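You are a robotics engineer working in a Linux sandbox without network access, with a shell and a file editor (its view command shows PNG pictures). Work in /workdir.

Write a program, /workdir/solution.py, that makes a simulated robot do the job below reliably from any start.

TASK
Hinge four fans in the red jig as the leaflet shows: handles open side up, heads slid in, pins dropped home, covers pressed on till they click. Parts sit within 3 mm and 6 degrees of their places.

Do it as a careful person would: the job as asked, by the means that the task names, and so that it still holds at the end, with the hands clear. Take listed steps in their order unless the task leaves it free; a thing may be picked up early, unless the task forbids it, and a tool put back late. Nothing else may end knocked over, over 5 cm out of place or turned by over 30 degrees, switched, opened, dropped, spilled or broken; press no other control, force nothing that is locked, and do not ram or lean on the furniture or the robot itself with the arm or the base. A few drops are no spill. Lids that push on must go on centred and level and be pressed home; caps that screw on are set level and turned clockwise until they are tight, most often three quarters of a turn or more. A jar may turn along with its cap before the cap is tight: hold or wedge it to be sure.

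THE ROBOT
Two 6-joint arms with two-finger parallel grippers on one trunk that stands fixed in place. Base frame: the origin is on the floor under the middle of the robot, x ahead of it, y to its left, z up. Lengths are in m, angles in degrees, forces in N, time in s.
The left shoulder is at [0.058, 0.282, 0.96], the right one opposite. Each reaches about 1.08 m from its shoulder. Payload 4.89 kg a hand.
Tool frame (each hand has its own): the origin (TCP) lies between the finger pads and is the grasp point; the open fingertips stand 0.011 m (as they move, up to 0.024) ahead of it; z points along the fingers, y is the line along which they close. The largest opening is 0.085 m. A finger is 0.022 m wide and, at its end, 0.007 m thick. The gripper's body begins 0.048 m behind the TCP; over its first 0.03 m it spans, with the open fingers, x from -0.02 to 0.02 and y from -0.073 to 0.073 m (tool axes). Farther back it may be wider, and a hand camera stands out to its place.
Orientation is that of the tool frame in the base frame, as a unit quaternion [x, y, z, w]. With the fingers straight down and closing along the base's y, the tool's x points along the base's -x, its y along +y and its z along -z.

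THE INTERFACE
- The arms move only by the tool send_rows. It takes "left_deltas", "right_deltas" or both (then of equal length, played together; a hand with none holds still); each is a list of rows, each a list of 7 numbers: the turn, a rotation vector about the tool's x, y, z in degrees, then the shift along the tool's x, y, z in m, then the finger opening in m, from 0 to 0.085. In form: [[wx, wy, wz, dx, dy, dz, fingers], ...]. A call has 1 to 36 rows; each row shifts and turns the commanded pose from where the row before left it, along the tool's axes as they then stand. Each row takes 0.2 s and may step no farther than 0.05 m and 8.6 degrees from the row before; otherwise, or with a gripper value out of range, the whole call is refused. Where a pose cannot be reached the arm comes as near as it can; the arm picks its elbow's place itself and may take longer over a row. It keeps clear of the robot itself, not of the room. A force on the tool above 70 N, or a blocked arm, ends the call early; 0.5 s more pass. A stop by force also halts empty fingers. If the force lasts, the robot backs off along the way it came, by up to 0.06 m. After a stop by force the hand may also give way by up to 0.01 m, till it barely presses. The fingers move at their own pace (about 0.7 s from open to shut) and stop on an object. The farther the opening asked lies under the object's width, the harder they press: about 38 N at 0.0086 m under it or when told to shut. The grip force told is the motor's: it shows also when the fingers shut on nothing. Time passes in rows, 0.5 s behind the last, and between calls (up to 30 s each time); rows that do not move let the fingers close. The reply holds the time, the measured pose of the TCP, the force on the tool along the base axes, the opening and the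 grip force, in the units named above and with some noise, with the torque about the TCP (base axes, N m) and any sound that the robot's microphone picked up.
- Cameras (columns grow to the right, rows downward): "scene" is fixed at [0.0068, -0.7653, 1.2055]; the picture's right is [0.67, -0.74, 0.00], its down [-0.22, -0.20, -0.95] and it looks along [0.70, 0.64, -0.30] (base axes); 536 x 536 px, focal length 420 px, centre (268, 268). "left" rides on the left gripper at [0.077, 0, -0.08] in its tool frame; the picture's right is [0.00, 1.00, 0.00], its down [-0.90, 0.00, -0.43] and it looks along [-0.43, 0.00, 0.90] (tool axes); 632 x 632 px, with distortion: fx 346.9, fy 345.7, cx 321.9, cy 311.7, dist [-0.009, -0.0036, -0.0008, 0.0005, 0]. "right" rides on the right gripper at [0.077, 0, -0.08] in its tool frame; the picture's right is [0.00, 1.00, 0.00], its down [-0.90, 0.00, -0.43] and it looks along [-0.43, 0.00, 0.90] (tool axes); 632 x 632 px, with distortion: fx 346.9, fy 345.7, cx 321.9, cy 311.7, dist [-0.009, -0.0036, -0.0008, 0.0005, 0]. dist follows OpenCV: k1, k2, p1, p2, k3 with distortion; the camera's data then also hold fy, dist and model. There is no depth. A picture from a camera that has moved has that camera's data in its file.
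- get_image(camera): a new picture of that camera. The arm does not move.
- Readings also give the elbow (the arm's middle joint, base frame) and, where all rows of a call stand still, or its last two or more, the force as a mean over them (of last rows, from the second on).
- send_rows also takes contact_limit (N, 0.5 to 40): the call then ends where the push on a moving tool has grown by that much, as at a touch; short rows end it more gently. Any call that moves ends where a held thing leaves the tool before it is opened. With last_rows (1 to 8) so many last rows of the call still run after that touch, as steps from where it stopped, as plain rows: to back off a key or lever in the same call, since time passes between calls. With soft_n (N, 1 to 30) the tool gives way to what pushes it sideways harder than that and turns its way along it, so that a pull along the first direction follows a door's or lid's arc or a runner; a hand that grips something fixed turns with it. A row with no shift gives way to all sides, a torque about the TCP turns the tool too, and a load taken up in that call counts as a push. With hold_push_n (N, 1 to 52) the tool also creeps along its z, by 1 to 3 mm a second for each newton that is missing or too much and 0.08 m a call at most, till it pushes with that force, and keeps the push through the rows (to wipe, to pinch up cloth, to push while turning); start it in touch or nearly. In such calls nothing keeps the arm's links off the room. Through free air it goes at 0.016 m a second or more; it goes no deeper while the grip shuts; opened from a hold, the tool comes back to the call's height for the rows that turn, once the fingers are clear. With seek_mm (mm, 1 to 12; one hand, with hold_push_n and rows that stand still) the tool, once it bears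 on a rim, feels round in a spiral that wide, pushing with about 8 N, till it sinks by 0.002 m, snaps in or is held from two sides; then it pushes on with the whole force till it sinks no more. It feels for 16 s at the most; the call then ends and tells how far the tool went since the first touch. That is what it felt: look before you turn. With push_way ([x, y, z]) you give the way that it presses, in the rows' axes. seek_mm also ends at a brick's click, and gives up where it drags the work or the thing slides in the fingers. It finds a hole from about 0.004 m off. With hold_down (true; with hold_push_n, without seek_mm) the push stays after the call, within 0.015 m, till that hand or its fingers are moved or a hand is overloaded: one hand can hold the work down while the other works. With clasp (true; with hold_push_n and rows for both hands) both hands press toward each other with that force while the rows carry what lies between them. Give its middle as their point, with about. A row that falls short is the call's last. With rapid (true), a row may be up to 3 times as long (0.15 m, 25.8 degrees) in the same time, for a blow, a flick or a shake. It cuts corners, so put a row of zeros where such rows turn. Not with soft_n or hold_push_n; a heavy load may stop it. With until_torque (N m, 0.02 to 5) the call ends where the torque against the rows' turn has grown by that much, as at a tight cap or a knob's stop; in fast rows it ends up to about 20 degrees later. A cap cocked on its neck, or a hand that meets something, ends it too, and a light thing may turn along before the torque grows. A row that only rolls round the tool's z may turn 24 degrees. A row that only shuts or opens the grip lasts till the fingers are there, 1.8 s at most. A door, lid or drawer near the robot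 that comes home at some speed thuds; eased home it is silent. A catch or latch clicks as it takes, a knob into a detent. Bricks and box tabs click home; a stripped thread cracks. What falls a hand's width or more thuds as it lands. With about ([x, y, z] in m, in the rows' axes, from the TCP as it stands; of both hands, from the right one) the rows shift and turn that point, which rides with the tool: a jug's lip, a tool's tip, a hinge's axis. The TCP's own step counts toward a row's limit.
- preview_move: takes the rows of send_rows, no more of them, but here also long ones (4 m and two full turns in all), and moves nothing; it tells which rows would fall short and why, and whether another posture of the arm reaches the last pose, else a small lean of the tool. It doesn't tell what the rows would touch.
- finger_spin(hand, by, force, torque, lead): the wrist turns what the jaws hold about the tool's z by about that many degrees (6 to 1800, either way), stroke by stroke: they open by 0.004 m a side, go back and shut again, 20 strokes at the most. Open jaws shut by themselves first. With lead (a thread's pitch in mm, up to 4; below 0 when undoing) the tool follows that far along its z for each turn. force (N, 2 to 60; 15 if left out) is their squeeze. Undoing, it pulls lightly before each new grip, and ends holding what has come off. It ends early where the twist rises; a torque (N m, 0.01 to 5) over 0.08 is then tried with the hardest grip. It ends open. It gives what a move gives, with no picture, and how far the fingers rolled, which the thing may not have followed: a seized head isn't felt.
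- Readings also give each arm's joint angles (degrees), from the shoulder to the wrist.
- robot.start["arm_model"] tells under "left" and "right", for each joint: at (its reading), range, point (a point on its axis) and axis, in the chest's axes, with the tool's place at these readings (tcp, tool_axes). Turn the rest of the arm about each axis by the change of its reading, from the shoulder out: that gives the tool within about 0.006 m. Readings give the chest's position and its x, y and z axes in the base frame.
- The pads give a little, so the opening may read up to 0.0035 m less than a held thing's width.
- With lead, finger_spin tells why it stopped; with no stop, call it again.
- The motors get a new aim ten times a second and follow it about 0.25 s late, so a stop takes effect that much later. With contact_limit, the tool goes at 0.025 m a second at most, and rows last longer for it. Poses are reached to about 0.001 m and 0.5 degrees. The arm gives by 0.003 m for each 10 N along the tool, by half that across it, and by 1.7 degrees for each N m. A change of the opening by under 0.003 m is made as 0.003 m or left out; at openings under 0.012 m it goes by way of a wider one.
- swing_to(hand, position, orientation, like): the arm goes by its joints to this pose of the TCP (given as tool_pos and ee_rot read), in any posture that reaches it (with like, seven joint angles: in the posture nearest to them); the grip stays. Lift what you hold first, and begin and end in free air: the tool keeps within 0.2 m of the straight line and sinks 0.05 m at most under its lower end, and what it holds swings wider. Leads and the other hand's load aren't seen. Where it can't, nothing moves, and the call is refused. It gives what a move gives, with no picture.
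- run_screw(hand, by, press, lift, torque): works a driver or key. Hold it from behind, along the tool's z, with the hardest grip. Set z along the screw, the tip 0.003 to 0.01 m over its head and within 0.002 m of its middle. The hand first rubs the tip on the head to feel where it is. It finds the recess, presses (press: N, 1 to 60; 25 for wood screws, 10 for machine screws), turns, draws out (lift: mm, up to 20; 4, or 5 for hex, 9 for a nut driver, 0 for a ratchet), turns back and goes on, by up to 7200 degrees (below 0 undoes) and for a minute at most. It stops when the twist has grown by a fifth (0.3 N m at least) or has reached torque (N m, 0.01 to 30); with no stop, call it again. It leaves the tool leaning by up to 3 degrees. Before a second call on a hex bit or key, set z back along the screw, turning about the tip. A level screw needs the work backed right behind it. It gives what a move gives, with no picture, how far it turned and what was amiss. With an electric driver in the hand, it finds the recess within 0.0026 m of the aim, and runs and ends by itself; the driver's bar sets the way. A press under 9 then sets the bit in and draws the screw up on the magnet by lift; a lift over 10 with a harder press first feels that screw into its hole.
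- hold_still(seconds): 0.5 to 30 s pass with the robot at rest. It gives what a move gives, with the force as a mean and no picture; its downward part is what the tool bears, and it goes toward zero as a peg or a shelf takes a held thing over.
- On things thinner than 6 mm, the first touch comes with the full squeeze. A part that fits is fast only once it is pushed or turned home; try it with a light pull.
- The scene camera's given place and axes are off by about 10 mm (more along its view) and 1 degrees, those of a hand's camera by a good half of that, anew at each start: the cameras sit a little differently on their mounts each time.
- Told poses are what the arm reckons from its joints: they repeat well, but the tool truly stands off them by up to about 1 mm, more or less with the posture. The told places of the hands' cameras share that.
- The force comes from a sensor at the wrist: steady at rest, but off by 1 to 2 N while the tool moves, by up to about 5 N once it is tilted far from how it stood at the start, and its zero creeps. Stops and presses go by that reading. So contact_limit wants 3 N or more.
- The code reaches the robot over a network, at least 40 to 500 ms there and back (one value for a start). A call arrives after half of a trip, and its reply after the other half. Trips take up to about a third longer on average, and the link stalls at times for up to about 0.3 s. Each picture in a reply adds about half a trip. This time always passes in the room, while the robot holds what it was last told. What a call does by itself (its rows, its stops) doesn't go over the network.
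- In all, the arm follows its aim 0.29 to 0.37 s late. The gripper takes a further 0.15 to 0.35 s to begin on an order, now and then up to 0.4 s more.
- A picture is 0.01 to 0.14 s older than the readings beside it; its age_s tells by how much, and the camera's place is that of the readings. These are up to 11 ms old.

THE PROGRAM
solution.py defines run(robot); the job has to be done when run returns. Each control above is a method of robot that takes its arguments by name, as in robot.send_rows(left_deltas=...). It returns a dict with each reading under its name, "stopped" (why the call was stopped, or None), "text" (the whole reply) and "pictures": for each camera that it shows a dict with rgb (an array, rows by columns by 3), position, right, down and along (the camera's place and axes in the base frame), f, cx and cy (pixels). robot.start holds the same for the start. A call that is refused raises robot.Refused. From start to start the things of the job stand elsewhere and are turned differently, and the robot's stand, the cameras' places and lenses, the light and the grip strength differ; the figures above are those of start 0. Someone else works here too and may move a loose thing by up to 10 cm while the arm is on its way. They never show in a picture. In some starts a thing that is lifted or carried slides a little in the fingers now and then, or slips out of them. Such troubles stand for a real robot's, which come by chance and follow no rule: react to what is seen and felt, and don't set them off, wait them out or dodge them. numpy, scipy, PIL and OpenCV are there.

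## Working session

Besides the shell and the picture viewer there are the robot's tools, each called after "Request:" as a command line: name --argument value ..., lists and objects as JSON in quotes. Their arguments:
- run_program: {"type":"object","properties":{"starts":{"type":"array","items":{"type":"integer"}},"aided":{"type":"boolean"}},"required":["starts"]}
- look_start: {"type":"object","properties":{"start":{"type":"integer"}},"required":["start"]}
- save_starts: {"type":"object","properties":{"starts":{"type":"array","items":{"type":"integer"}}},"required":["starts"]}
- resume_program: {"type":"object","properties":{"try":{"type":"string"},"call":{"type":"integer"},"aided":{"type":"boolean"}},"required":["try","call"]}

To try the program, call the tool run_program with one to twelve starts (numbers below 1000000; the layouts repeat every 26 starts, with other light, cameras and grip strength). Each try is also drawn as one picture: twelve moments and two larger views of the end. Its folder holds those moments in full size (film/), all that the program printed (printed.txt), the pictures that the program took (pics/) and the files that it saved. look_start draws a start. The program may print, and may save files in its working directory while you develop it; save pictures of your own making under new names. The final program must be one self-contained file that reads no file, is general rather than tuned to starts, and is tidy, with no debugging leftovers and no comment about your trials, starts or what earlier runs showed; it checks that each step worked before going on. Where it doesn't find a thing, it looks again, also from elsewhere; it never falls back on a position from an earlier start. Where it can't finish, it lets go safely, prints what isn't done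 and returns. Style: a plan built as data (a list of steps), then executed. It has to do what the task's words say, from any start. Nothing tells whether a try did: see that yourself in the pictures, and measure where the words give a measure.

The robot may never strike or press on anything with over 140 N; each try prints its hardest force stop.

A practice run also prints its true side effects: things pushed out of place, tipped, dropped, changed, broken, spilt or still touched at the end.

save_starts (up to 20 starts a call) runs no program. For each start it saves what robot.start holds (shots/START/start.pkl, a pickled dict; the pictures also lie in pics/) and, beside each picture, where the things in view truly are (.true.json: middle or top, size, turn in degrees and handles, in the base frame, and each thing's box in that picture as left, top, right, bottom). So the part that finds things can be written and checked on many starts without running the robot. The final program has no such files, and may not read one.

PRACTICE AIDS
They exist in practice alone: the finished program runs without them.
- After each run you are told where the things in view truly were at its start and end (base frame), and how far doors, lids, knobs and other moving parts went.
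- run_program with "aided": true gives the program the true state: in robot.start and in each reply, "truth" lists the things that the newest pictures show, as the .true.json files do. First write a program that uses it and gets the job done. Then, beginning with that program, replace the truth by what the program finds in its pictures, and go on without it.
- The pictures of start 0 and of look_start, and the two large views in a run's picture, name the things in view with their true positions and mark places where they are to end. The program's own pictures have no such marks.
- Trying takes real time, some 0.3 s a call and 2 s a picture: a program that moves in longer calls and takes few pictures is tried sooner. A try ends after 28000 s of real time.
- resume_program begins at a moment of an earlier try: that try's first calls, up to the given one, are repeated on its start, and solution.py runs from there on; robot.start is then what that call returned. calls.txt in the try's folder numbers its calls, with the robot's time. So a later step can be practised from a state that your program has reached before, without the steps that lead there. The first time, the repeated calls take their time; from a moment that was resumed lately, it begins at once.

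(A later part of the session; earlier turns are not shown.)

```bash
cd /workdir; cat src/f_find.py src/d_arm.py
```

```text
# ---------------------------------------------------------------------------- finding things

def spot_jig(views):
    """Where the red plate roughly lies, or None."""
    sheet = Sheet((800, -100, 12), 500, 700, 5.0)
    votes = sum((2 * red - 1) * seen for red, seen in (sheet.laid(view, 'redness') for view in views))
    x, y = np.meshgrid(span(250, sheet.cell), span(250, sheet.cell))
    half = (PLATE.high - PLATE.low) / 2
    edge = np.maximum(np.abs(x) - half[0], np.abs(y) - half[1])
    pattern = np.select([edge < 0, edge < 25], [1, -1]).astype(np.float32)
    tries = [(cv2.minMaxLoc(cv2.filter2D(np.sign(votes), -1, rotated(pattern, yaw))), yaw) for yaw in span(40, 2)]
    (_, best, _, (column, row)), yaw = max(tries, key=lambda t: t[0][1])
    if best < 0.5 * np.abs(pattern).sum():
        return None
    return shift(*sheet.points[row, column, :2]) @ turn(Z, yaw) @ shift(-PLATE.low[0] - half[0])


def fit_jig_roughly(view):
    """The jig in one picture, where it may be a finger's width off the origin."""
    pose = hunt(JIG, ORIGIN, [view], grid(span(18, 3), span(18, 3), span(16, 8), yaw=span(3, 1.5)), 3.0)
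    pose = hunt(JIG, pose, [view], grid(span(4, 2), span(3, 1.5), span(6, 3), span(1, 1), span(1, 1), span(1, 0.5)))
    return fit(JIG, pose, [view], (20, 20, 20, 2, 2, 4), (5, 4, 3, 2, 1.5, 1.5))


def calibrate(arm, views):
    """Find how the camera truly sits on the hand, as that which makes the jig stand still in all pictures."""
    fits = [(view, fit_jig_roughly(view)) for view in views]
    fits = [(view, inverse(view.pose) @ found.pose) for view, found in fits if found.score > 0.8]
    if len(fits) < 4:
        return False

    def misfit(x):
        jig = apply(frame(x[:3], x[3:6]), PLATE.corners)
        gaps = [apply(view.told @ frame(x[6:9], x[9:]) @ seen, PLATE.corners) - jig for view, seen in fits]
        return np.r_[np.ravel(gaps), 0.05 * x[6:], jig[0, 2]]

    x = least_squares(misfit, np.zeros(12), loss='soft_l1', f_scale=0.5).x
    arm.mount_error = frame(x[6:9], x[9:])
    jig = fit(JIG, frame(x[:3], x[3:6]), views, (5, 5, 5, 1, 1, 1), (2, 1.5, 1.5))
    if jig.score > 0.75:
        arm.reckon_from(jig.pose)
    return jig.score > 0.75


def likely_places(kind, views, area, count):
    """Poses, the best first, at which the pictures show something like the kind's marks."""
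    x, y, half_x, half_y = area
    cell = 1.0 if kind.size < 30 else 1.5
    sheet = Sheet((x, y, kind.height + kind.face[2]), half_x + kind.size, half_y + kind.size, cell)
    layers = [sheet.laid(view, 'grey') for view in views]
    picture = sum(np.sqrt(grey) * seen for grey, seen in layers) / np.maximum(sum(seen for _, seen in layers), 1)
    picture = picture.astype(np.float32)
    axis = cell * span(round(kind.size / cell), 1)
    pattern = kind.marks(*np.meshgrid(axis, axis)).astype(np.float32)
    best, best_turn = np.zeros_like(picture), np.zeros_like(picture)
    for yaw in kind.turns:
        turned = rotated(pattern, yaw)
        weights = np.abs(turned) / np.abs(turned).sum()
        mean, square = cv2.filter2D(picture, -1, weights), cv2.filter2D(picture ** 2, -1, weights)
        signed = turned / np.abs(turned).sum() - weights * turned.sum() / np.abs(turned).sum()
        likeness = cv2.filter2D(picture, -1, signed) / np.sqrt(np.maximum(square - mean ** 2, 0) + 1.0)
        best_turn[likeness > best] = yaw
        best = np.maximum(best, likeness)
    best[(np.abs(sheet.points[..., :2] - (x, y)) > (half_x, half_y)).any(-1)] = 0
    places = []
    while len(places) < count and best.max() > 0.3:
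        row, column = np.unravel_index(best.argmax(), best.shape)
        places.append(shift(*sheet.points[row, column]) @ turn(Z, best_turn[row, column]) @ shift(*-np.array(kind.face)))
        cv2.circle(best, (int(column), int(row)), int(14 / cell), 0, -1)
    return places


def find_parts(kind, views, area):
    """The parts of a kind that the pictures show laid out in the area, the surest first."""
    fits = [kind.fitted(pose, views) for pose in likely_places(kind, views, area, 14)]
    parts = []
    for found in sorted(fits, key=lambda found: -found.score):
        part = kind(found.pose)
        is_new = all(np.linalg.norm(part.centre - other.centre) > 0.9 * kind.holds[0].width for other in parts)
        if found.score > kind.good and is_new and PLATE.distance(part.centre * (1, 1, 0)) > 5:
            parts.append(part)
    return parts


class Cloud:
    """A block of space whose cells tell how much they look like a kind of part, over all pictures that show them."""

    def __init__(self, kind, views, target, masks, solids):
        self.kind, cell = kind, kind.cell
        axes = target[0] + span(64 * cell, cell), target[1] + span(64 * cell, cell), np.arange(-2, 54) * cell
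        self.points = np.stack(np.meshgrid(*axes, indexing='ij'), -1)
        total, count = 0.1, 0.5
        for view in views:
            free, pixels = view.free_of(masks), view.project(self.points.reshape(len(self.points), -1, 3))
            total, count = total + sample(view.layer(kind.cue) * free, pixels), count + sample(free, pixels)
        self.values = (total / count).reshape(self.points.shape[:3])
        for box in solids:
            block = tuple(map(slice, self.index(box.corners.min(0)), self.index(box.corners.max(0)) + 1))
            self.values[block][box.distance(self.points[block].reshape(-1, 3)).reshape(self.values[block].shape) < -1] = 0
        self.values[[0, -1]] = self.values[:, [0, -1]] = self.values[..., -1] = 0.2
        self.skin, self.halo = (np.vstack([box.moved(shift(*-np.array(kind.middle)), out * cell).lattice(step * cell)
                                           for box in kind.shape.solids]) for out, step in ((-0.3, 5.5), (2.6, 8)))
        self.halo = self.halo[room_round((self.halo + kind.middle)[:, None], 0.0, kind.shape.solids) > cell]

    def index(self, points):
        return np.clip(((points - self.points[0, 0, 0]) / self.kind.cell + 0.5).astype(int), 0, np.array(self.values.shape) - 1)

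    def worth(self, poses, weight):
        """For each pose of the part's middle: how much it looks like the part on its skin, less that just outside."""
        skin, halo = (self.values[tuple(self.index(apply(poses, points)).T)].mean(0) for points in (self.skin, self.halo))
        return skin - weight * halo

    def likely_poses(self, rng, count=8, seeds=40000):
        """Random poses, most of them near the ways in which the part rests, each bettered by trial."""
        kind, chances = self.kind, np.maximum(self.values - uniform_filter(self.values, 31), 1e-3).astype(float).ravel() ** 4
        tilts = rng.normal(size=(seeds, 3)) * (1, 1, 0) * rng.choice([0, 10, 40], (seeds, 1))
        poses = frames(np.c_[0 * tilts, tilts]) @ rng.choice(grid(yaw=range(360)), seeds) @ rng.choice(kind.rests, seeds)
        poses[:, :3, 3] = rng.choice(self.points.reshape(-1, 3), seeds, p=chances / chances.sum())
        poses = poses[np.argsort(-self.worth(poses, 0.6))[:300]]
        for size in np.geomspace(6, 1, 150):
            steps = rng.normal(0, size, (len(poses), 6)) * rng.random((len(poses), 6)) ** 2
            tried = poses @ frames(steps * np.repeat([0.6 * kind.cell, 4], 3))
            better = self.worth(tried, 0.25) > self.worth(poses, 0.25)
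            poses[better] = tried[better]
        chosen = []
        for pose in poses[np.argsort(-self.worth(poses, 0.6))]:
            gaps = (apart(pose, other) for other in chosen)
            if len(chosen) < count and all(way > 5 * kind.cell or 25 < angle < 155 for way, angle in gaps):
                chosen.append(pose)
        return [pose @ shift(*-np.array(kind.middle)) for pose in chosen]


def settled(kind, pose, solids):
    """The pose close by in which the part rests on what is under it."""
    middle = apply(pose, kind.middle)
    solids = [box for box in solids if box.distance(middle) < 50]

    def moved(x):
        return about(middle, frame(x[:3], x[3:])) @ pose

    def misfit(x):
        room = room_round(apply(moved(x), kind.hull)[:, None], 0.0, solids)
        return np.r_[8 * np.minimum(room, 0), (x + (0, 0, 12, 0, 0, 0)) * (1, 1, 0.25, 0.05, 0.05, 1)]

    return moved(least_squares(misfit, np.zeros(6), diff_step=0.01).x)


def find_stray(part, views, target, known, fixed, rng):
    """The pose of a part of this kind that lies anyhow near the target and is none of those known, or None."""
    kind = type(part)
    boxes = [box for other in known for box in other.boxes()]
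    screens = [box.moved(ORIGIN, out) for some, out in ((boxes, 0.5), (fixed, -0.6))
               for box in some if box.distance(target) < 200]
    others = [other.centre for other in known if isinstance(other, kind)]
    seats = [other.pose @ kind.seat for other in known if isinstance(other, Handle) and other.lane is not None]

    def is_new(pose):
        return all(np.linalg.norm(apply(pose, kind.middle) - centre) > 3 for centre in others)

    def is_above_ground(pose):
        points = apply(pose, kind.hull)
        return (points[:, 2] - PLATE.high[2] * (PLATE.distance(points * (1, 1, 0) + Z) < -0.5)).min() > -4

    def is_good(found):
        is_dull = kind is Pin and found.pose[2, 2] > 0.9
        return found.count > 70 and found.score > kind.good - 0.1 * is_dull and is_above_ground(found.pose)

    def ranked(poses):
        fits = [fit(kind.outline, pose, views, (8, 8, 8, 15, 15, 15), (6, 4, 3, 2, 1.5, 1.5), screens,
                    levelled(pose, kind.middle)) for pose in poses]
        fits = [found for found in fits if is_new(found.pose) and kind.is_genuine(found.pose, views, seats)]
        return sorted(fits, key=lambda found: -found.merit)

    if kind is Pin:
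        for seat in filter(is_new, seats):
            if sum(Pin.shows_flush(view, seat) for view in views) > 0.7 * len(views):
                return seat
    masks = [box.moved(ORIGIN, 1.5) for box in boxes + BOLTS + SURROUNDINGS[1:]]
    guesses = Cloud(kind, views, target, masks, boxes + fixed).likely_poses(rng) + [part.pose]
    guesses += [hunt(kind.outline, seat @ perch, views, moves, 1.0) for seat in seats for perch, moves in kind.perches]
    fits = ranked([found.pose @ twin for found in ranked(guesses)[:4] for twin in about(kind.middle, kind.twins)])
    best = next(filter(is_good, fits), None)
    if best is None or kind is not Pin:
        return best and best.pose
    # The glint makes a lying pin seem higher than it is, and the dull shank tells little of a standing one's lean.
    if best.pose[2, 2] < 0.9:
        return settled(kind, Pin.head_first(best.pose, views), boxes + fixed)
    upright = fit(kind.outline, shift(*best.pose[:3, 3]), views, (3, 3, 3, 0.1, 0.1, 0.1), (2, 1.5), screens)
    return upright.pose if upright.merit > best.merit - 25 else best.pose


# ---------------------------------------------------------------------------- the arms

UPPER_ARM, FOREARM, SIDEWAYS, WRIST, HAND = 425.0, 392.0, 134.0, 100.0, 242.0
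LINK_RADII = np.repeat([68.0, 52.0, 46.0], [10, 4, 4])      # at the points from the elbow to the wrist
FULL_STRETCH = 809.0      # shoulder to wrist, short of a straight elbow
OPEN, PAD = 85.0, 11.0    # the widest opening, and half the width of a finger
BENCH = 760.0             # about the height of the bench; the jig then tells it exactly
ROOM = 12.0               # kept free round the arm and its load on the way
UNSEEN = Box((BENCH_EDGE, -2000, 0), (1500, 2000, 70))      # holds the parts, wherever they may lie

Posture = namedtuple('Posture', 'spare stretch links')


def hand_balls(gap):
    """Balls (x, y, z, radius) that fill the gripper, its camera and its flange, in the tool frame."""
    inner, tip = gap / 2, fingertip(gap)
    finger = [(x, inner + out, tip - 1, 1) for x in (-10, 10) for out in (1, 6)]
    finger += [(x, inner + 3.5, tip - 3.5, 3.5) for x in (-7.5, -2.5, 2.5, 7.5)]
    finger += [(x, inner + 6, tip - back, 6) for x in (-6, 6) for back in (12, 22, 32)]
    finger += [(x, inner + out, tip - back, 9) for x in (-5, 5) for out, back in ((10, 42), (24, 51))]
    finger += [(x, inner + 7, tip - 45, 7) for x in (-13, 13)]
    finger += [(0, 0.5 * inner + 36, tip - 64, 14), (0, 55, -78, 17), (0, 20, -72, 22)]
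    body = [(0, 0, z, 42) for z in range(-95, -245, -28)]
    body += [(x, 0, z, 21) for x, z in ((79, -90), (84, -100), (65, -107), (48, -113))] + [(-40, 0, -98, 26)]
    return np.array(finger + [(x, -y, z, r) for x, y, z, r in finger] + body, float)


def hand_boxes(gap):
    """Boxes round the same."""
    return finger_boxes(gap) + [Box((-42, -42, -245), (42, 42, -63), radius=42),
                                Box((30, -22, -134), (105, 22, -69)), Box((-66, -26, -124), (-30, 26, -72))]


class Arm:
    """One arm: where it can go, how it gets there, what it holds and what it last felt."""

    def __init__(self, robot, name):
        self.robot, self.name, self.side = robot, name, 1 if name == 'left' else -1
        self.origin = ORIGIN
        self.base = 1000 * np.add(robot.start['chest position'], robot.start['arm_model'][name]['point'][0])
        self.home = shift(*self.base + (420, 0, 170)) @ pointing()
        self.heard = ''
        self.read(robot.start)
        self.aim, self.gap = self.pose, min(self.width, OPEN)
        self.mount, self.mount_error = None, ORIGIN
        self.load, self.hold, self.taken_at = None, None, None
        self.reckon_from(shift(z=BENCH))

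    def reckon_from(self, origin):
        """From now on give all poses in the frame of this one."""
        back = inverse(origin)
        self.origin, self.home, self.pose, self.aim = (back @ p for p in (self.origin, self.home, self.pose, self.aim))
        self.base = apply(back, self.base)

    def placed(self, position, rotation):
        return self.origin @ frame(1000 * np.array(position), rotation.as_rotvec(degrees=True))

    def read(self, reply):
        own = {key[len(self.name) + 1:]: value for key, value in reply.items() if key.startswith(self.name)}
        self.pose = self.placed(own['tool_pos'], Rotation.from_quat(own['ee_rot']))
        self.width, self.force, self.stopped = 1000 * own['grip_width'], np.array(own['ft_force']), reply['stopped']
        self.heard += ' '.join(line for line in reply['text'].splitlines() if line.startswith('heard'))

    def posture(self, poses):
        """For a stack of tool poses: the reach to spare (below zero: none), the stretch, points along the links."""
        z = poses[:, :3, 2]
        centre = poses[:, :3, 3] - HAND * z - self.base
        radius = np.sqrt(np.maximum(centre[:, 0] ** 2 + centre[:, 1] ** 2 - SIDEWAYS ** 2, 1.0))
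        azimuth = np.arctan2(centre[:, 1], centre[:, 0]) + self.side * np.arctan2(SIDEWAYS, radius)
        left = np.stack([-np.sin(azimuth), np.cos(azimuth), 0 * azimuth], 1)
        link = unit(np.cross(z, left))
        inner = centre - WRIST * link
        outer = inner + self.side * SIDEWAYS * left
        stretch = np.linalg.norm(outer, axis=1)
        share = np.minimum((stretch ** 2 + UPPER_ARM ** 2 - FOREARM ** 2) / (2 * stretch), UPPER_ARM)[:, None]
        elbow = unit(outer) * share + np.cross(unit(outer), left) * np.sqrt(UPPER_ARM ** 2 - share ** 2)
        roll = np.degrees(np.arccos(np.clip(-(poses[:, :3, 0] * link).sum(1), -1, 1)))
        bend = np.degrees(np.arccos(np.minimum(np.abs((z * left).sum(1)), 1)))
        spare = np.min([FULL_STRETCH - stretch, stretch - 250, 5 * (171 - roll), 5 * (bend - 22)], 0)
        links = ((elbow, outer, 9), (outer + self.side * 15 * left, inner, 5), (inner, centre, 4))
        points = np.stack([a + k * (b - a) for a, b, count in links for k in np.linspace(0, 1, count)], 1)
        return Posture(spare, stretch, self.base + points)

    def clearance(self, poses, balls, obstacles):
        """For each pose, the least distance of the links and of the hand's balls from the obstacles."""
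        links = self.posture(poses).links
        sizes = np.r_[balls[:, 3], LINK_RADII]
        return room_round(np.concatenate([apply(poses, balls[:, :3]), links], 1), sizes, obstacles)

    def boxes(self):
        """The hand and the links as they now stand, for the other arm to keep clear of."""
        points = self.posture(self.aim[None]).links[0]
        cubes = [Box(point - 0.85 * radius, point + 0.85 * radius) for point, radius in zip(points, LINK_RADII)]
        return cubes + [box.moved(self.aim) for box in hand_boxes(self.width)]

    def load_points(self):
        return apply(inverse(self.hold.pose), self.load.hull)

    def bulk(self):
        """The hand's balls together with its load."""
        if self.load is None:
            return np.vstack([hand_balls(self.gap), hand_balls(self.width)])
        return np.vstack([hand_balls(self.width), np.pad(self.load_points(), ((0, 0), (0, 1)))])

    def has_grip(self):
        """Whether the fingers are stopped by something short of the opening asked."""
        return self.width > self.gap + 2.5

    def between(self, a, b, step=40.0):
        """Poses on the straight way from a to b, with the hand rolling the way round that its joint allows."""
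        ends = []
        for pose in (a, b):
            lean = unit(np.cross(-Z, pose[:3, 2])) * leaning(pose)
            out = pose[:3, 3] - HAND * pose[:3, 2] - self.base
            ahead = np.degrees(np.arctan2(out[1], out[0]) + self.side * SIDEWAYS / np.hypot(*out[:2]))
            ends.append(np.r_[pose[:3, 3], lean, ahead + wrap(heading(frame(NONE, -lean) @ pose @ DOWN) - ahead)])
        change = ends[1] - ends[0]
        count = int(max(np.linalg.norm(change[:3]) / step, np.linalg.norm(change[3:]) / 7.5)) + 1
        states = [ends[0] + change * (k + 1) / count for k in range(count)]
        return [frame(state[:3], state[3:6]) @ pointing(state[6]) for state in states]

    def drawn_in(self, poses, least=0.0):
        """A pose or a stack of them moved towards the arm's base: by least, and on until within reach."""
        stack = np.array(poses).reshape(-1, 4, 4)
        inward = unit((self.base - stack[:, :3, 3]) * (1, 1, 0))
        stack[:, :3, 3] += least * inward
        for _ in range(5):
            stack[:, :3, 3] += np.maximum(self.posture(stack).stretch - FULL_STRETCH + 1, 0)[:, None] * inward
        return stack.reshape(np.shape(poses))

    def flight(self, marks, obstacles, ceiling):
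        """A way through the marks that is raised just clear of what lies under it. None if there is none."""
        track = np.array(marks[:1] + [pose for a, b in zip(marks, marks[1:]) for pose in self.between(a, b, 20)])
        if self.load is None:
            obstacles = obstacles + [UNSEEN]
        else:
            track[1:-1, 2, 3] += ROOM + 1 - apply(track[1:-1], self.load_points())[..., 2].min(1)
        balls, heights = self.bulk(), np.full(len(track), np.inf)
        for rise in range(0, ceiling, 4):
            low = np.isinf(heights)
            if low.any():
                poses = self.drawn_in(shift(z=rise) @ track[low])
                heights[low] = np.where(self.clearance(poses, balls, obstacles) > ROOM, poses[:, 2, 3], np.inf)
        if np.isinf(heights).any():
            return None
        rows = np.arange(len(track))
        track[:, 2, 3] = (heights - 12 * np.maximum(np.abs(rows - rows[:, None]) - 1, 0)).max(1)
        way = self.drawn_in(track)
        if self.posture(way).spare.min() < 0 or self.clearance(way, balls, obstacles).min() < ROOM - 3:
            return None
        if self.load is not None:
            fronts = apply(way, self.load_points())[..., 0].min(1)
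            if fronts.min() < min(BENCH_EDGE + 15, fronts[0] - 5):
                return None
        return self.between(marks[0], way[0], 12) + list(way) + [way[-1]] + self.between(way[-1], marks[-1], 12)

    def route(self, goal, obstacles, detours=()):
        """A way to the goal: by one of the detours, straight, or swung in towards the arm's base."""
        swings = [[self.drawn_in(end, inward) for end in (self.aim, goal)] for inward in (45, 100, 200)]
        tries = product((110, 320), [*detours, [], *swings]) if self.posture(goal[None]).spare[0] > 0 else ()
        ways = (self.flight([self.aim, *marks, goal], obstacles, ceiling) for ceiling, marks in tries)
        return next(filter(None, ways), None)

    def play(self, poses, rest=0, **options):
        """Send the tool through the poses; False if the move was stopped on the way."""
        rows, aims = [], [self.aim]
        for pose in list(poses) + [poses[-1] if poses else self.aim] * rest:
            for part in [pose] if sits(pose, aims[-1], 48, 8.4) else self.between(aims[-1], pose):
                step = twist(inverse(aims[-1]) @ part)
                rows.append([*map(float, step[3:]), *map(float, step[:3] / 1000), self.gap / 1000])
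                aims.append(part)
        for first in range(0, len(rows), 36):
            self.read(self.robot.send_rows(**{self.name + '_deltas': rows[first:first + 36]}, **options))
            if self.stopped:
                self.aim = self.pose
                return False
        # The rows are steps, so the aim kept here is drawn to where the tool has come to rest.
        lag = twist(inverse(aims[-1]) @ self.pose)
        share = 0.0 if not rest else 1.0 if np.linalg.norm(lag[:3]) > 1.5 else 0.4
        self.aim = aims[-1] @ frame(share * lag[:3], share * lag[3:])
        return True

    def slide(self, goal, step=20.0, rest=0, **options):
        return self.play(self.between(self.aim, goal, step), rest, **options)

    def set_fingers(self, gap):
        self.gap = float(np.clip(gap, 0, OPEN))
        return self.play([], rest=3)

    def travel(self, goal, obstacles, detours=()):
        """Go to the goal through free air."""
        way = self.route(goal, obstacles, detours)
        if way is None:
            raise Trouble(f'the {self.name} arm finds no free way')
        arrived = self.play(way, rest=2)
        if arrived and 1.5 < apart(self.pose, goal)[0] < 12:
            arrived = self.slide(goal, rest=2)
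        if not arrived or apart(self.pose, goal)[0] > 4:
            raise Trouble(f'the {self.name} arm was held up: {self.stopped}')

    def look(self):
        view = View(self.robot.get_image(camera=self.name)['pictures'][self.name], self)
        self.pose = view.tool
        return view

    def viewpoint(self, target, distance, yaw=0.0, tilt=0.0):
        """The tool pose within reach from which the camera best looks at the target."""
        turned = pointing(yaw, tilt)
        camera = turned @ self.mount
        return self.drawn_in(shift(*(target - distance * camera[:3, 2] - camera[:3, 3])) @ turned)
```

```bash
cd /workdir; ls runs | tail -8; cat src/dev_common.py src/dev_drop.py; cat dev/ed.py; cat dev/off.py
```

```text
032_start26
032_start27
032_start28
032_start30
033_start31
033_start32
033_start33
033_start34


import pickle, builtins, time, traceback, functools
np.set_printoptions(precision=2, suppress=True, linewidth=200)
_log = open('out.txt', 'w'); _calls = [0]; _views = []; _fits = []; _searches = []
_t = [0]
def say(*a): builtins.print(f'[{_calls[0]} {_t[0]:.0f}]', *a, file=_log, flush=True)
_look = Arm.look
def _logged(self):
    v = _look(self); _calls[0] += 1; v.n = len(_views); v.meta = dict(told=v.told, arm=self.name, gap=self.width, focal=v.focal, centre=v.centre, lens=v.lens, mount=self.mount, mount_error=self.mount_error, call=_calls[0], origin=self.origin)
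    _views.append(v.meta); return v
Arm.look = _logged
_read = Arm.read
def _read2(self, reply):
    _read(self, reply)
    if reply is not self.robot.start: _calls[0] += 1
    _t[0] = reply['t']
    h = [l for l in reply['text'].splitlines() if l.startswith('heard')]
    if reply['stopped'] or h: say('   ', self.name, 'STOP' if reply['stopped'] else '', (reply['stopped'] or '').replace('the force on the tool changed by as much as was asked; the commanded pose now lies on the row\'s line, as far along as the tool got','touch').replace('; the commanded pose is now the measured one',''), *h, 'at', self.pose[:3,3], 'F', self.force, 'w', round(self.width,1))
Arm.read = _read2
_fit = fit
def _name(shape): return next((k.name for k in KINDS if k.shape is shape), 'jig')
def fit(shape, pose, views, *a, **k):
    f = _fit(shape, pose, views, *a, **k)
    if len(views) == 1 and hasattr(views[0], 'n'): _fits.append((views[0].n, _name(shape), f.pose, f.score, f.count))
    return f
def _wrap(cls, name, show):
    old = getattr(cls, name)
    @functools.wraps(old)
    def new(*a, **k):
        pre = show(a, None, None)
        r = old(*a, **k)
        show(a, r, pre if pre is not None else True)
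        return r
    setattr(cls, name, new)
def _eul(p): return np.r_[p[:3,3], Rotation.from_matrix(p[:3,:3]).as_euler('xyz', degrees=True)].round(1)
def _s_see(a, r, pre):
    if pre is None: return a[1].pose
    f = _last[0]
    if len(a) == 3: say(f'  see {a[1].name} v{a[2].n}', _eul(a[1].pose), 'd', twist(inverse(pre) @ a[1].pose), 'sc', round(f.score, 2), f.count)
_last = [None]
def _hook_fitted(k):
    old = k.refitted
    def new(*a, **kw): _last[0] = old(*a, **kw); return _last[0]
    return new
_hooks = {k: _hook_fitted(k) for k in KINDS}
for _k in KINDS: _k.refitted = _hooks[_k]
def _s_lose(a, r, pre):
    if pre is None: say('  LOSE', a[1].name, a[1].lane, _eul(a[1].pose), a[2], _last[0] and (round(float(_last[0].score), 2), int(_last[0].count)))
_find = find_stray
def find_stray(part, views, target, known, fixed, rng):
    r = _find(part, views, target, known, fixed, rng)
    _searches.append(dict(kind=part.name, pose=part.pose, target=target, first=views[0].n, last=views[-1].n + 1, found=r, parts=[(p.name, p.pose, p.lane) for p in known], fixed=[(b.low, b.high, b.pose, b.radius) for b in fixed]))
    say('  FOUND' if r is not None else '  no', part.name, f'v{views[0].n}-{views[-1].n}', target.round(), '' if r is None else _eul(part.plainest(r)))
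    return r
def _s_load(a, r, pre):
    if pre is None: return a[1].hold.pose
    say(f'  load {a[1].load.name} v{a[2].n} d', twist(pre @ inverse(a[1].hold.pose)), 'sc', [round(float(f[3]), 2) for f in _fits[-2:]], 'w', round(a[1].width, 1))
def _s_grip(a, r, pre):
    t = a[1]
    if pre is None: say(f' grip {t.part.name} {t.arm.name} cost {t.cost:.1f} at', _eul(t.part.pose), 'start', round(t.start.dislike, 1), t.start.play, 'hold', t.part.holds.index(t.hold), round(t.hold.dislike, 1), 'lean', round(leaning(t.start.pose @ t.hold.pose)))
def _s_ease(a, r, pre):
    if pre is not None: say('  ease left', round(r, 2), twist(inverse(a[2]) @ a[1].load.pose)[:3], 'F', a[1].force)
def _s_press(a, r, pre):
    if pre is not None: say('  press', a[2], 'N: height over seat', np.round(r[1], 2))
def _s_end(a, r, pre):
    if pre is not None and (r is None or r.sort): say('  END', r and (['seat', 'spot', 'meeting'][r.sort], round(r.cost, 1)), r and _eul(r.pose))
def _s_survey(a, r, pre):
    if pre is not None: say('survey', a[1].name, [tuple(np.round(_eul(p.pose)[[0,1,2,5]]).astype(int).tolist()) for p in a[0].loose(a[1])])
def _s_search(a, r, pre):
    if pre is None: say('SEARCH', a[1].name, _eul(a[1].pose), 'from v', len(_views))
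def _s_named(name):
    def show(a, r, pre):
        if pre is None: say(' ', name.upper())
    return show
for _c, _n, _f in ((Job,'see',_s_see),(Job,'measure_load',_s_load),(Job,'grip',_s_grip),(Job,'ease',_s_ease),(Job,'press',_s_press),(Ways,'best_end',_s_end),(Job,'survey',_s_survey),(Job,'search',_s_search),(Job,'lose',_s_lose)): _wrap(_c, _n, _f)
for _n in ('put_down', 'hand_over'):
    if hasattr(Job, _n): _wrap(Job, _n, _s_named(_n))
_bd = best_drag
def best_drag(*a):
    t = time.process_time(); r = _bd(*a); say('  DRAG plan', r and (r.arm.name, _eul(r.tool @ DOWN), r.way.round(), r.on_top, round(r.cost, 1)), round(time.process_time() - t, 1)); return r
def _step(name):
    f = getattr(Job, name)
    @functools.wraps(f)
    def g(job, *a):
        say('STEP', name, *[getattr(x, 'name', x) for x in a]); _jobs[:] = [job]
        try: return f(job, *a)
        except Trouble as e: say('TROUBLE', e); raise
    setattr(Job, name, g)
_jobs = []
for _n in {s[0].__name__ for s in PLAN}: _step(_n)
PLAN, LOOKING, MOUNTING = ([(getattr(Job, s[0].__name__),) + tuple(s[1:]) for s in p] for p in (PLAN, LOOKING, MOUNTING))
_run = run
def run(robot):
    try: _run(robot)
    except Exception: say(traceback.format_exc()); raise
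    finally:
        for a in _jobs[0].arms: say(a.name, 'jig', twist(inverse(a.origin)), 'mount', twist(a.mount_error))
        say('RESULT', sum(s in _jobs[0].done for s in PLAN), 'of', len(PLAN))
        pickle.dump(dict(views=_views, fits=_fits, searches=_searches), open('views.pkl', 'wb'))


class _Dropper:
    def __init__(self, arm, robot, rng, todo): self.arm, self.robot, self.rng, self.todo = arm, robot, rng, todo
    def __getattr__(self, name): return getattr(self.robot, name)
    def send_rows(self, **k):
        arm, key = self.arm, self.arm.name + '_deltas'
        rows = k[key]
        if arm.load is not None and 'contact_limit' not in k and arm.has_grip() and rows[0][6] * 1000 < arm.hold.width - 4:
            if arm.load not in self.todo:
                total = dict(handle=36, head=24, pin=20, cover=36)[arm.load.name]
                self.todo[arm.load] = int(self.rng.integers(1, total)) if self.rng.random() < _DROPS[arm.load.name] else 1e9
            moving = [i for i, r in enumerate(rows) if np.abs(r[3:6]).max() > 0.004]
            left = self.todo[arm.load]
            if left < len(moving):
                self.todo[arm.load] = 1e9
                i = max(moving[left] - 1, 0); gap = rows[0][6]
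                rows = (rows + [[0.0] * 6 + [gap]] * 4)[:min(i + 4, 36)]
                rows = rows[:i] + [r[:6] + [float(arm.width + 3.5) / 1000] for r in rows[i:]]
                self.robot.send_rows(**{key: rows}); _calls[0] += 1
                reply = self.robot.send_rows(**{key: [[0.0] * 6 + [gap]] * 3})
                say('EMULATED DROP', arm.load.name)
                return dict(reply, stopped='the held thing left the tool')
            self.todo[arm.load] -= len(moving)
        return self.robot.send_rows(**k)
_init = Job.__init__
def _init2(self, robot):
    _init(self, robot)
    rng, todo = np.random.default_rng(int(np.asarray(robot.start['pictures']['scene']['rgb']).astype(np.int64).sum()) + _SALT), {}
    for arm in self.arms: arm.robot = _Dropper(arm, robot, rng, todo)
Job.__init__ = _init2
def sub(f,a,b,n=1):
    s=open(f'/workdir/src/{f}').read(); assert a in s,(f,a); open(f'/workdir/src/{f}','w').write(s.replace(a,b,n))
def cut(f,a,b,new):
    s=open(f'/workdir/src/{f}').read(); i=s.index(a); j=s.index(b,i) if b else len(s); open(f'/workdir/src/{f}','w').write(s[:i]+new+s[j:])
import sys,pickle,glob,json; sys.path.insert(0,'/workdir/dev')
from lib import *
np.set_printoptions(precision=2,suppress=True,linewidth=200)
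class Rob:
    def __init__(s,n=0): s.start=pickle.load(open(f'/workdir/shots/{n%26}/start.pkl','rb'))
class Cam: pass
def load(run):
    run=glob.glob(f'/workdir/runs/{run}')[0]; d=pickle.load(open(f'{run}/views.pkl','rb')); V=[]
    files=[f for f in sorted(glob.glob(f'{run}/pics/*.png'),key=lambda f:int(f.split('/')[-1].split('_')[0])) if '/000_' not in f]
    files=files[-len(d['views']):] if len(files)>=len(d['views']) else files
    for n,(e,f) in enumerate(zip(d['views'],files)):
        v=View.__new__(View); a=Cam(); a.name,a.mount,a.mount_error=e['arm'],e['mount'],e['mount_error']
        v.__dict__.update(told=e['told'],arm=a,gap=e['gap'],rgb=cv2.imread(f)[:,:,::-1].copy(),focal=e['focal'],centre=e['centre'],lens=e['lens'],layers={},tag=f"c{e['call']}",n=n,file=f,origin=e['origin']); v.tool=v.told@inverse(a.mount); v.fingers=[b.moved(v.tool,0.5) for b in finger_boxes(v.gap)]
        v.fits=[f[1:4] for f in d["fits"] if f[0]==n]; V.append(v)
    return V
SH={k.name:k.shape for k in KINDS}; SH['jig']=JIG
def best(v): return [(SH[k],max([f for f in v.fits if f[0]==k],key=lambda f:f[2])[1]) for k in dict.fromkeys(f[0] for f in v.fits)]
def truth(s):
    th={}
    for f in glob.glob(f'/workdir/shots/{s%26}/pics/*.true.json'):
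        for t in json.load(open(f))['things']: th[(t['name'],tuple(t['centre']))]=t
    return {k:[(np.array(t['centre'])*1000,t['yaw']) for kk,t in sorted(th.items()) if kk[0]==n] for k,n in dict(handle='open fan handle',head='loose fan head',pin='hinge pin',cover='grey handle cover').items()}
def draw(v,items=(),s=1,crop=None,label=''):
    im=cv2.resize(v.rgb[:,:,::-1],None,fx=s,fy=s,interpolation=cv2.INTER_CUBIC); c=None
    for shape,pose in items:
        P,px,n,sd=v.edges(shape,pose)
        if not len(P): continue
        off,ct,_=v.nearest_edges(shape.layer,px,n,sd,1.5); c=px.mean(0) if c is None else c
        for q,o,k in zip(px,off,ct): cv2.circle(im,tuple(np.round(((q+.5)*s-.5)*16).astype(int)),14,(0,255,0) if abs(o)<.7 and k>4 else (0,0,255),-1,shift=4)
    if crop:
        if not np.isscalar(crop): c=v.project(np.array(crop[0],float)); crop=crop[1]
        c=np.clip(c if c is not None else (316,316),crop/2,632-crop/2); x,y=(c-crop/2).astype(int)*s; im=im[y:y+crop*s,x:x+crop*s]
    im=im[::-1,::-1].copy(); cv2.putText(im,f'{v.n} {v.tag} {label}',(5,15),0,0.5,(0,255,255),1); return im
def mosaic(ims,n,size=None,out='/workdir/dev/o.png'):
    if size: ims=[cv2.resize(i,(size,size*i.shape[0]//i.shape[1]),interpolation=cv2.INTER_AREA) for i in ims]
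    ims=list(ims)
    while len(ims)%n: ims.append(ims[0]*0)
    cv2.imwrite(out,np.vstack([np.hstack(ims[i:i+n]) for i in range(0,len(ims),n)]))
def ray(v,uv):
    K=np.array([[v.focal[0],0,v.centre[0]],[0,v.focal[1],v.centre[1]],[0,0,1]]); q=cv2.undistortPoints(np.array(uv,float).reshape(1,1,2),K,v.lens).ravel(); return unit(v.pose[:3,:3]@np.r_[q,1])
def tri(obs):
    A=np.zeros((3,3)); b=np.zeros(3)
    for v,uv in obs: r=ray(v,631-np.array(uv,float)); M=np.eye(3)-np.outer(r,r); A+=M; b+=M@v.pose[:3,3]
    return np.linalg.solve(A,b)
def boxes(v,bs,im=None,s=1):
    im=cv2.resize(v.rgb[:,:,::-1],None,fx=s,fy=s,interpolation=cv2.INTER_CUBIC)
    for b in bs:
        c=b.corners
        if ((c-v.pose[:3,3])@v.pose[:3,2]).min()<20: continue
        q=((v.project(c)+.5)*s-.5).round().astype(int)
        for i in range(8):
            for k in(1,2,4):
                if not i&k: cv2.line(im,tuple(q[i]),tuple(q[i|k]),(0,255,0),1,cv2.LINE_AA)
    return im[::-1,::-1].copy()
```

```bash
cd /workdir; cat src/a_geometry.py src/c_vision.py
```

```text
"""Hinge four fans in the red jig: handles in, heads slid on, pins dropped, covers pressed on.

Lengths are in millimetres and angles in degrees; a pose is a 4 x 4 matrix. Once the jig is
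found, everything is reckoned in its frame: z up from the bench, x away from the robot.
"""
from collections import Counter, namedtuple
from contextlib import suppress
from dataclasses import dataclass
from functools import cache, cached_property
from itertools import product

import cv2
import numpy as np
from scipy.ndimage import uniform_filter
from scipy.optimize import least_squares
from scipy.spatial.transform import Rotation


class Trouble(Exception):
    """A step did not work."""


# ---------------------------------------------------------------------------- geometry

X, Y, Z = np.eye(3)
NONE, ORIGIN = np.zeros(3), np.eye(4)
DOWN = np.diag([-1.0, 1.0, -1.0, 1.0])


def frame(position=NONE, rotvec=NONE):
    """The pose with this position and rotation vector."""
    pose = np.eye(4)
    pose[:3, :3] = cv2.Rodrigues(np.radians(np.array(rotvec, float)))[0]
    pose[:3, 3] = position
    return pose


def shift(x=0.0, y=0.0, z=0.0):
    return frame((x, y, z))


def turn(axis, angle):
    return frame(NONE, axis * angle)


def frames(twists):
    """A stack of poses from rows of position and rotation vector."""
    poses = np.tile(ORIGIN, (len(twists), 1, 1))
    poses[:, :3, :3] = Rotation.from_rotvec(twists[:, 3:], degrees=True).as_matrix()
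    poses[:, :3, 3] = twists[:, :3]
    return poses


def grid(x=(0,), y=(0,), z=(0,), roll=(0,), pitch=(0,), yaw=(0,)):
    """Moves: all combinations of the given values along and about x, y and z."""
    return frames(np.array(list(product(x, y, z, roll, pitch, yaw)), float))


def span(reach, step):
    return np.arange(-reach, reach + 1e-6, step)


def inverse(pose):
    return np.linalg.inv(pose)


def apply(pose, points):
    """Points carried by a pose, or by each of a stack of poses."""
    moved = np.asarray(points, float) @ np.swapaxes(pose[..., :3, :3], -1, -2)
    return moved + (pose[:, None, :3, 3] if pose.ndim == 3 else pose[:3, 3])


def twist(pose):
    """Position and rotation vector of a pose, as six numbers."""
    return np.r_[pose[:3, 3], Rotation.from_matrix(pose[:3, :3]).as_rotvec(degrees=True)]


def apart(a, b):
    """Distance and angle between two poses."""
    step = twist(inverse(a) @ b)
    return np.linalg.norm(step[:3]), np.linalg.norm(step[3:])


def sits(pose, seat, distance, angle):
    """Whether a pose is within this distance and angle of another."""
    off = apart(pose, seat)
    return off[0] < distance and off[1] < angle


def unit(vectors):
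    return vectors / np.maximum(np.linalg.norm(vectors, axis=-1, keepdims=True), 1e-9)


def wrap(angle):
    return (angle + 180.0) % 360.0 - 180.0


def heading(pose):
    return np.degrees(np.arctan2(pose[..., 1, 0], pose[..., 0, 0]))


def leaning(tool):
    """The angle of the fingers from straight down."""
    return np.degrees(np.arccos(np.clip(-tool[..., 2, 2], -1, 1)))


def pointing(yaw=0.0, tilt=0.0):
    """Tool axes with the fingers down, turned by yaw and tilted to point away from the camera's side."""
    return turn(Z, yaw) @ turn(Y, -tilt) @ DOWN


def levelled(pose, point=NONE):
    """In the frame of a pose: the frame at the point whose axes are the world's."""
    level = inverse(pose)
    level[:3, 3] = point
    return level


def about(point, moves):
    """The moves, made about this point instead of the origin."""
    return shift(*point) @ moves @ shift(*-np.array(point))


def outside(gaps):
    """Distance from a box, given how far a point lies beyond each pair of its faces."""
    return np.linalg.norm(np.maximum(gaps, 0), axis=-1) + np.minimum(gaps.max(-1), 0)


class Box:
    """A box between two corners, given in the frame of a pose. Its edges along z may be rounded."""

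    def __init__(self, low, high, pose=ORIGIN, radius=0.0):
        self.low, self.high = np.minimum(low, high).astype(float), np.maximum(low, high).astype(float)
        self.pose, self.back, self.radius = pose, inverse(pose), radius
        self.corners = apply(pose, list(product(*zip(self.low, self.high))))

    def moved(self, pose, margin=0.0):
        return Box(self.low - margin, self.high + margin, pose @ self.pose, self.radius)

    def lattice(self, step=14.0):
        """Points spread evenly over and through the box."""
        counts = np.ceil((self.high - self.low) / step).astype(int) + 1
        points = np.array(list(product(*map(np.linspace, self.low, self.high, counts))))
        inset = self.radius * (X + Y)
        core = np.clip(points, self.low + inset, self.high - inset)
        length = np.minimum(np.linalg.norm(points - core, axis=1, keepdims=True), self.radius)
        return apply(self.pose, core + length * unit(points - core))

    def distance(self, points):
        """Distance of points from the box, below zero inside."""
        local = apply(self.back, points)
        gaps = np.maximum(self.low - local, local - self.high)
        if self.radius:
            gaps = np.stack([outside(gaps[..., :2] + self.radius) - self.radius, gaps[..., 2]], -1)
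        return outside(gaps)

    def hides(self, eye, points):
        """Which of the points lie behind the box, seen from the eye."""
        local = apply(self.back, points)
        ray = apply(self.back, eye) - local + 1e-9
        a, b = (self.low - local) / ray, (self.high - local) / ray
        enter, leave = np.minimum(a, b).max(-1), np.maximum(a, b).min(-1)
        return (leave > np.maximum(enter, 0.005)) & (enter < 1)


def room_round(points, sizes, obstacles):
    """For each row of balls, the least distance of any of them from the obstacles, up to 20."""
    flat, sizes = points.reshape(-1, 3), np.broadcast_to(sizes, points.shape[:2]).ravel()
    order = np.argsort(flat[:, 2] - sizes)
    flat, sizes, room = flat[order], sizes[order], np.full(len(order), 20.0)
    x, y, bottoms, reach = flat[:, 0].copy(), flat[:, 1].copy(), flat[:, 2] - sizes, sizes + 20
    for box in obstacles:
        low, high = box.corners.min(0), box.corners.max(0)
        few = slice(np.searchsorted(bottoms, high[2] + 20))
        near = np.flatnonzero((y[few] > low[1] - reach[few]) & (y[few] < high[1] + reach[few]))
        near = near[(x[near] > low[0] - reach[near]) & (x[near] < high[0] + reach[near])]
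        room[near] = np.minimum(room[near], box.distance(flat[near]) - sizes[near])
    room[order] = room.copy()
    return room.reshape(points.shape[:2]).min(1)


# ---------------------------------------------------------------------------- pictures

def fingertip(gap):
    """How far the fingertips stand ahead of the TCP at this opening."""
    return np.sqrt(57.5 ** 2 - (gap / 2 - 5.5) ** 2) - 33.0


def finger_boxes(gap):
    """Boxes round the palm, the fingers and their links, in the tool frame."""
    inner, tip = gap / 2, fingertip(gap)
    link = shift(0, 13, -77.5) @ turn(X, -np.degrees(np.arcsin((inner - 5.5) / 57.5)))
    finger = [Box((-12, inner, tip - 38), (12, inner + 13, tip + 0.5)),
              Box((-15, inner - 1, tip - 62), (15, inner + 33, tip - 33)),
              Box((-20, -7, 0), (20, 7, 64), link),
              Box((-13, inner + 19, -95), (13, max(inner + 33, 64), tip - 44))]
    return finger + [box.moved(turn(Z, 180)) for box in finger] + [Box((-38, -38, -130), (38, 38, -63))]


def redness(rgb):
    return np.clip((rgb[..., 0] - rgb[..., 1:].max(2)) / (rgb[..., 0] + 25) * 5 - 0.6, 0, 1)


def paleness(rgb):
    """From 0 on the mat and the jig to 1 on white and grey plastic."""
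    pale = cv2.GaussianBlur(rgb[..., ::2].min(2), (0, 0), 1)
    return np.clip(np.log2(np.maximum(pale, 70) / 70), 0, 1)


def standing_out(rgb):
    """How much brighter and how much darker than its ground a narrow thing is, unless it is red; and the ground."""
    ground = cv2.medianBlur(rgb.astype(np.uint8), 25).astype(np.float32)
    ratio = np.log((cv2.GaussianBlur(rgb, (0, 0), 0.7) + 25) / (ground + 25))
    return *(np.clip((sign * ratio).max(2) / 0.3 - 0.2, 0, 1) * (1 - redness(rgb)) for sign in (1, -1)), ground


def streaks(rgb):
    return 40 * np.maximum(*standing_out(rgb)[:2])


def steeliness(rgb):
    """1 on narrow things that are bright on a dark ground or dark on a white one."""
    brighter, darker, ground = standing_out(rgb)
    return np.maximum(brighter, darker * (ground.min(2) > 165))


LAYERS = {'red': lambda rgb: rgb[..., 0].copy(), 'grey': lambda rgb: rgb.mean(2), 'redness': redness,
          'pale': paleness, 'streak': streaks, 'steel': steeliness, 'glint': lambda rgb: standing_out(rgb)[0]}


def sample(picture, pixels):
    pixels = pixels.astype(np.float32)
    return cv2.remap(picture, pixels[..., 0], pixels[..., 1], cv2.INTER_LINEAR)


class View:
    """One picture of a hand's camera."""

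    def __init__(self, picture, arm):
        axes = np.column_stack([picture['right'], picture['down'], picture['along']])
        self.told = arm.placed(picture['position'], Rotation.from_matrix(axes))
        if arm.mount is None:
            arm.mount = inverse(arm.pose) @ self.told
        self.arm, self.tool, self.rgb = arm, self.told @ inverse(arm.mount), np.asarray(picture['rgb'])
        self.fingers = [box.moved(self.tool, 0.5) for box in finger_boxes(arm.width)]
        self.focal = np.array([picture['f'], picture.get('fy', picture['f'])])
        self.centre = np.array([picture['cx'], picture['cy']])
        self.lens = np.array(picture.get('dist', np.zeros(5)), float)
        self.layers = {}

    @property
    def pose(self):
        return self.told @ self.arm.mount_error

    def project(self, points):
        pose = self.pose
        local = (points - pose[:3, 3]) @ pose[:3, :3]
        depth = np.maximum(local[..., 2], 1e-3)
        x, y = np.clip(local[..., 0] / depth, -2, 2), np.clip(local[..., 1] / depth, -2, 2)
        k1, k2, p1, p2, k3 = self.lens
        r2 = x * x + y * y
        gain = 1 + r2 * (k1 + r2 * (k2 + r2 * k3))
        bent = np.stack([x * gain + 2 * p1 * x * y + p2 * (r2 + 2 * x * x),
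                         y * gain + 2 * p2 * x * y + p1 * (r2 + 2 * y * y)], -1)
        return bent * self.focal + self.centre

    def shows(self, points, screens=()):
        """Which of the points lie in the picture, with neither the fingers nor a screen before them."""
        pixels, eye = self.project(points), self.pose[:3, 3]
        shown = ((pixels > 6) & (pixels < np.array(self.rgb.shape[1::-1]) - 7)).all(-1)
        for box in self.fingers + list(screens):
            shown &= ~box.hides(eye, points)
        return shown

    def free_of(self, boxes):
        """A picture that is 1 where neither the fingers nor any of the boxes show, else 0."""
        free = np.ones(self.rgb.shape[:2], np.float32)
        for box in self.fingers + boxes:
            points = box.lattice(box.radius / 2 or 100)
            points = points[apply(inverse(self.pose), points)[:, 2] > 1]
            if len(points):
                cv2.fillConvexPoly(free, cv2.convexHull(self.project(points).astype(np.int32)), 0.0)
        return free

    def layer(self, name):
        if name not in self.layers:
            self.layers[name] = LAYERS[name](self.rgb.astype(np.float32))
        return self.layers[name]

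    def edges(self, shape, pose, screens=()):
        """The shape's edge points that show, with their pixels, normals in the picture and bright sides."""
        points, along, bright = shape.seen_from(apply(inverse(pose), self.pose[:3, 3]), pose[2, :3])
        points, along, bright = apply(pose, points), along @ pose[:3, :3].T, bright @ pose[:3, :3].T
        shown = self.shows(points, screens)
        points, along, bright = points[shown], along[shown], bright[shown]
        pixels = self.project(points)
        normals = unit(self.project(points + 0.1 * along) - pixels) @ np.array([[0.0, 1.0], [-1.0, 0.0]])
        sides = np.sign(((self.project(points + 0.1 * bright) - pixels) * normals).sum(1))
        return points, pixels, normals, sides

    def nearest_edges(self, name, pixels, normals, sides, reach):
        """Offset and contrast of the best brightness step along each normal, and where all is glaring white."""
        steps = np.arange(-reach - 1, reach + 1.01, 0.5)
        line = pixels[:, None] + steps[:, None] * normals[:, None]
        across = (normals[:, ::-1] * (1, -1))[:, None]
        spots = [(line + k * across).astype(np.float32) for k in (-1, 0, 1)]
        profile = sum(cv2.remap(self.layer(name), s[..., 0], s[..., 1], cv2.INTER_CUBIC) for s in spots) / 3
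        slope = profile[:, 2:] - profile[:, :-2]
        slope = np.where(sides[:, None] == 0, np.abs(slope), slope * sides[:, None])
        before, at, after = slope[:, :-2], slope[:, 1:-1], slope[:, 2:]
        worth = np.where((at >= before) & (at > after), np.sqrt(np.maximum(at, 0)), 0)
        worth = worth * np.exp(-0.5 * (steps[2:-2] / reach) ** 2)
        best = np.arange(len(pixels)), worth.argmax(1)
        bend = np.minimum(before[best] - 2 * at[best] + after[best], -1e-6)
        offsets = steps[2:-2][best[1]] + np.clip(0.25 * (before[best] - after[best]) / bend, -0.5, 0.5)
        return offsets, np.where(worth[best] > 0, at[best], 0), profile.min(1) > 238


class Fit(namedtuple('Fit', 'pose score count')):
    """A pose, the share of the shape's edge points that have an edge under them, and how many points show."""

    @property
    def merit(self):
        return (self.score - 0.4) * self.count


LEAST_CONTRAST = 4.0


def fit(shape, pose, views, slack, reaches=(4, 3, 2, 1.5, 1.5), screens=(), pivot=ORIGIN):
    """Move the shape until its edges lie on those in the pictures.

    slack tells how far it may be off, along and about the axes of the pivot, a frame that rides on the shape.
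    """
    start, stiffness = pose @ pivot, 1 / np.array(slack, float) ** 2
    score = count = 0
    for reach in reaches:
        axes, rows = pose @ pivot, [np.zeros((0, 9))]
        for view in views:
            points, pixels, normals, sides = view.edges(shape, pose, screens)
            if len(points):
                pull = np.stack([((view.project(points + 0.1 * axis) - pixels) * normals).sum(1) * 10
                                 for axis in axes[:3, :3].T], 1)
                rows.append(np.column_stack([pull, np.radians(np.cross(apply(inverse(axes), points), pull)),
                                             *view.nearest_edges(shape.layer, pixels, normals, sides, reach)]))
        rows = np.vstack(rows)
        slopes, offsets, found, glare = rows[:, :6], rows[:, 6], rows[:, 7] > LEAST_CONTRAST, rows[:, 8] > 0
        drift, step = twist(inverse(start) @ axes), np.zeros(6)
        for width in (1.0, 0.5, 0.25, 0.2, 0.2):
            weights = found / (1 + ((offsets - slopes @ step) / (width * reach)) ** 2)
            step = np.linalg.solve(slopes.T @ (slopes * weights[:, None]) + np.diag(stiffness),
                                   slopes.T @ (weights * offsets) - stiffness * drift)
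        pose = axes @ frame(step[:3], step[3:]) @ inverse(pivot)
        near = np.maximum(0.7, 0.3 * np.linalg.norm(slopes[:, :3], axis=1))
        hits = found & (np.abs(offsets - slopes @ step) < near)
        count = (hits | ~glare).sum()
        score = hits.sum() / max(count, 20)
    return Fit(pose, score, count)


def hunt(shape, pose, views, moves, blur=2.0, screens=()):
    """The pose after that one of the moves which lays the shape best on the pictures' edges."""
    total = np.zeros(len(moves))
    for view in views:
        points, _, normals, sides = view.edges(shape, pose, screens)
        if not len(points):
            continue
        few = slice(None, None, 1 + len(points) // 250)
        soft = cv2.GaussianBlur(view.layer(shape.layer), (0, 0), blur)
        pixels = view.project(apply(pose @ moves, apply(inverse(pose), points[few])))
        slope = sum(sample(cv2.Sobel(soft, -1, 1 - k, k, scale=blur / 8), pixels) * normals[few, k] for k in (0, 1))
        total += np.tanh(np.where(sides[few] == 0, np.abs(slope), slope * sides[few]) / 12).sum(1)
    return pose @ moves[total.argmax()]


class Sheet:
    """A level sheet of square cells, onto which pictures are laid."""

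    def __init__(self, middle, half_x, half_y, cell):
        self.cell = cell
        x, y = np.meshgrid(span(half_x, cell), span(half_y, cell))
        self.points = np.stack([x, y, 0 * x], -1) + middle

    def laid(self, view, name):
        """The layer seen from straight above, and where the picture has it."""
        pixels = view.project(self.points)
        return sample(view.layer(name), pixels), sample(view.free_of([]), pixels) > 0.99


def rotated(pattern, angle):
    middle = (np.array(pattern.shape[::-1]) - 1) / 2
    return cv2.warpAffine(pattern, cv2.getRotationMatrix2D(tuple(middle), -angle, 1), pattern.shape[::-1])
```

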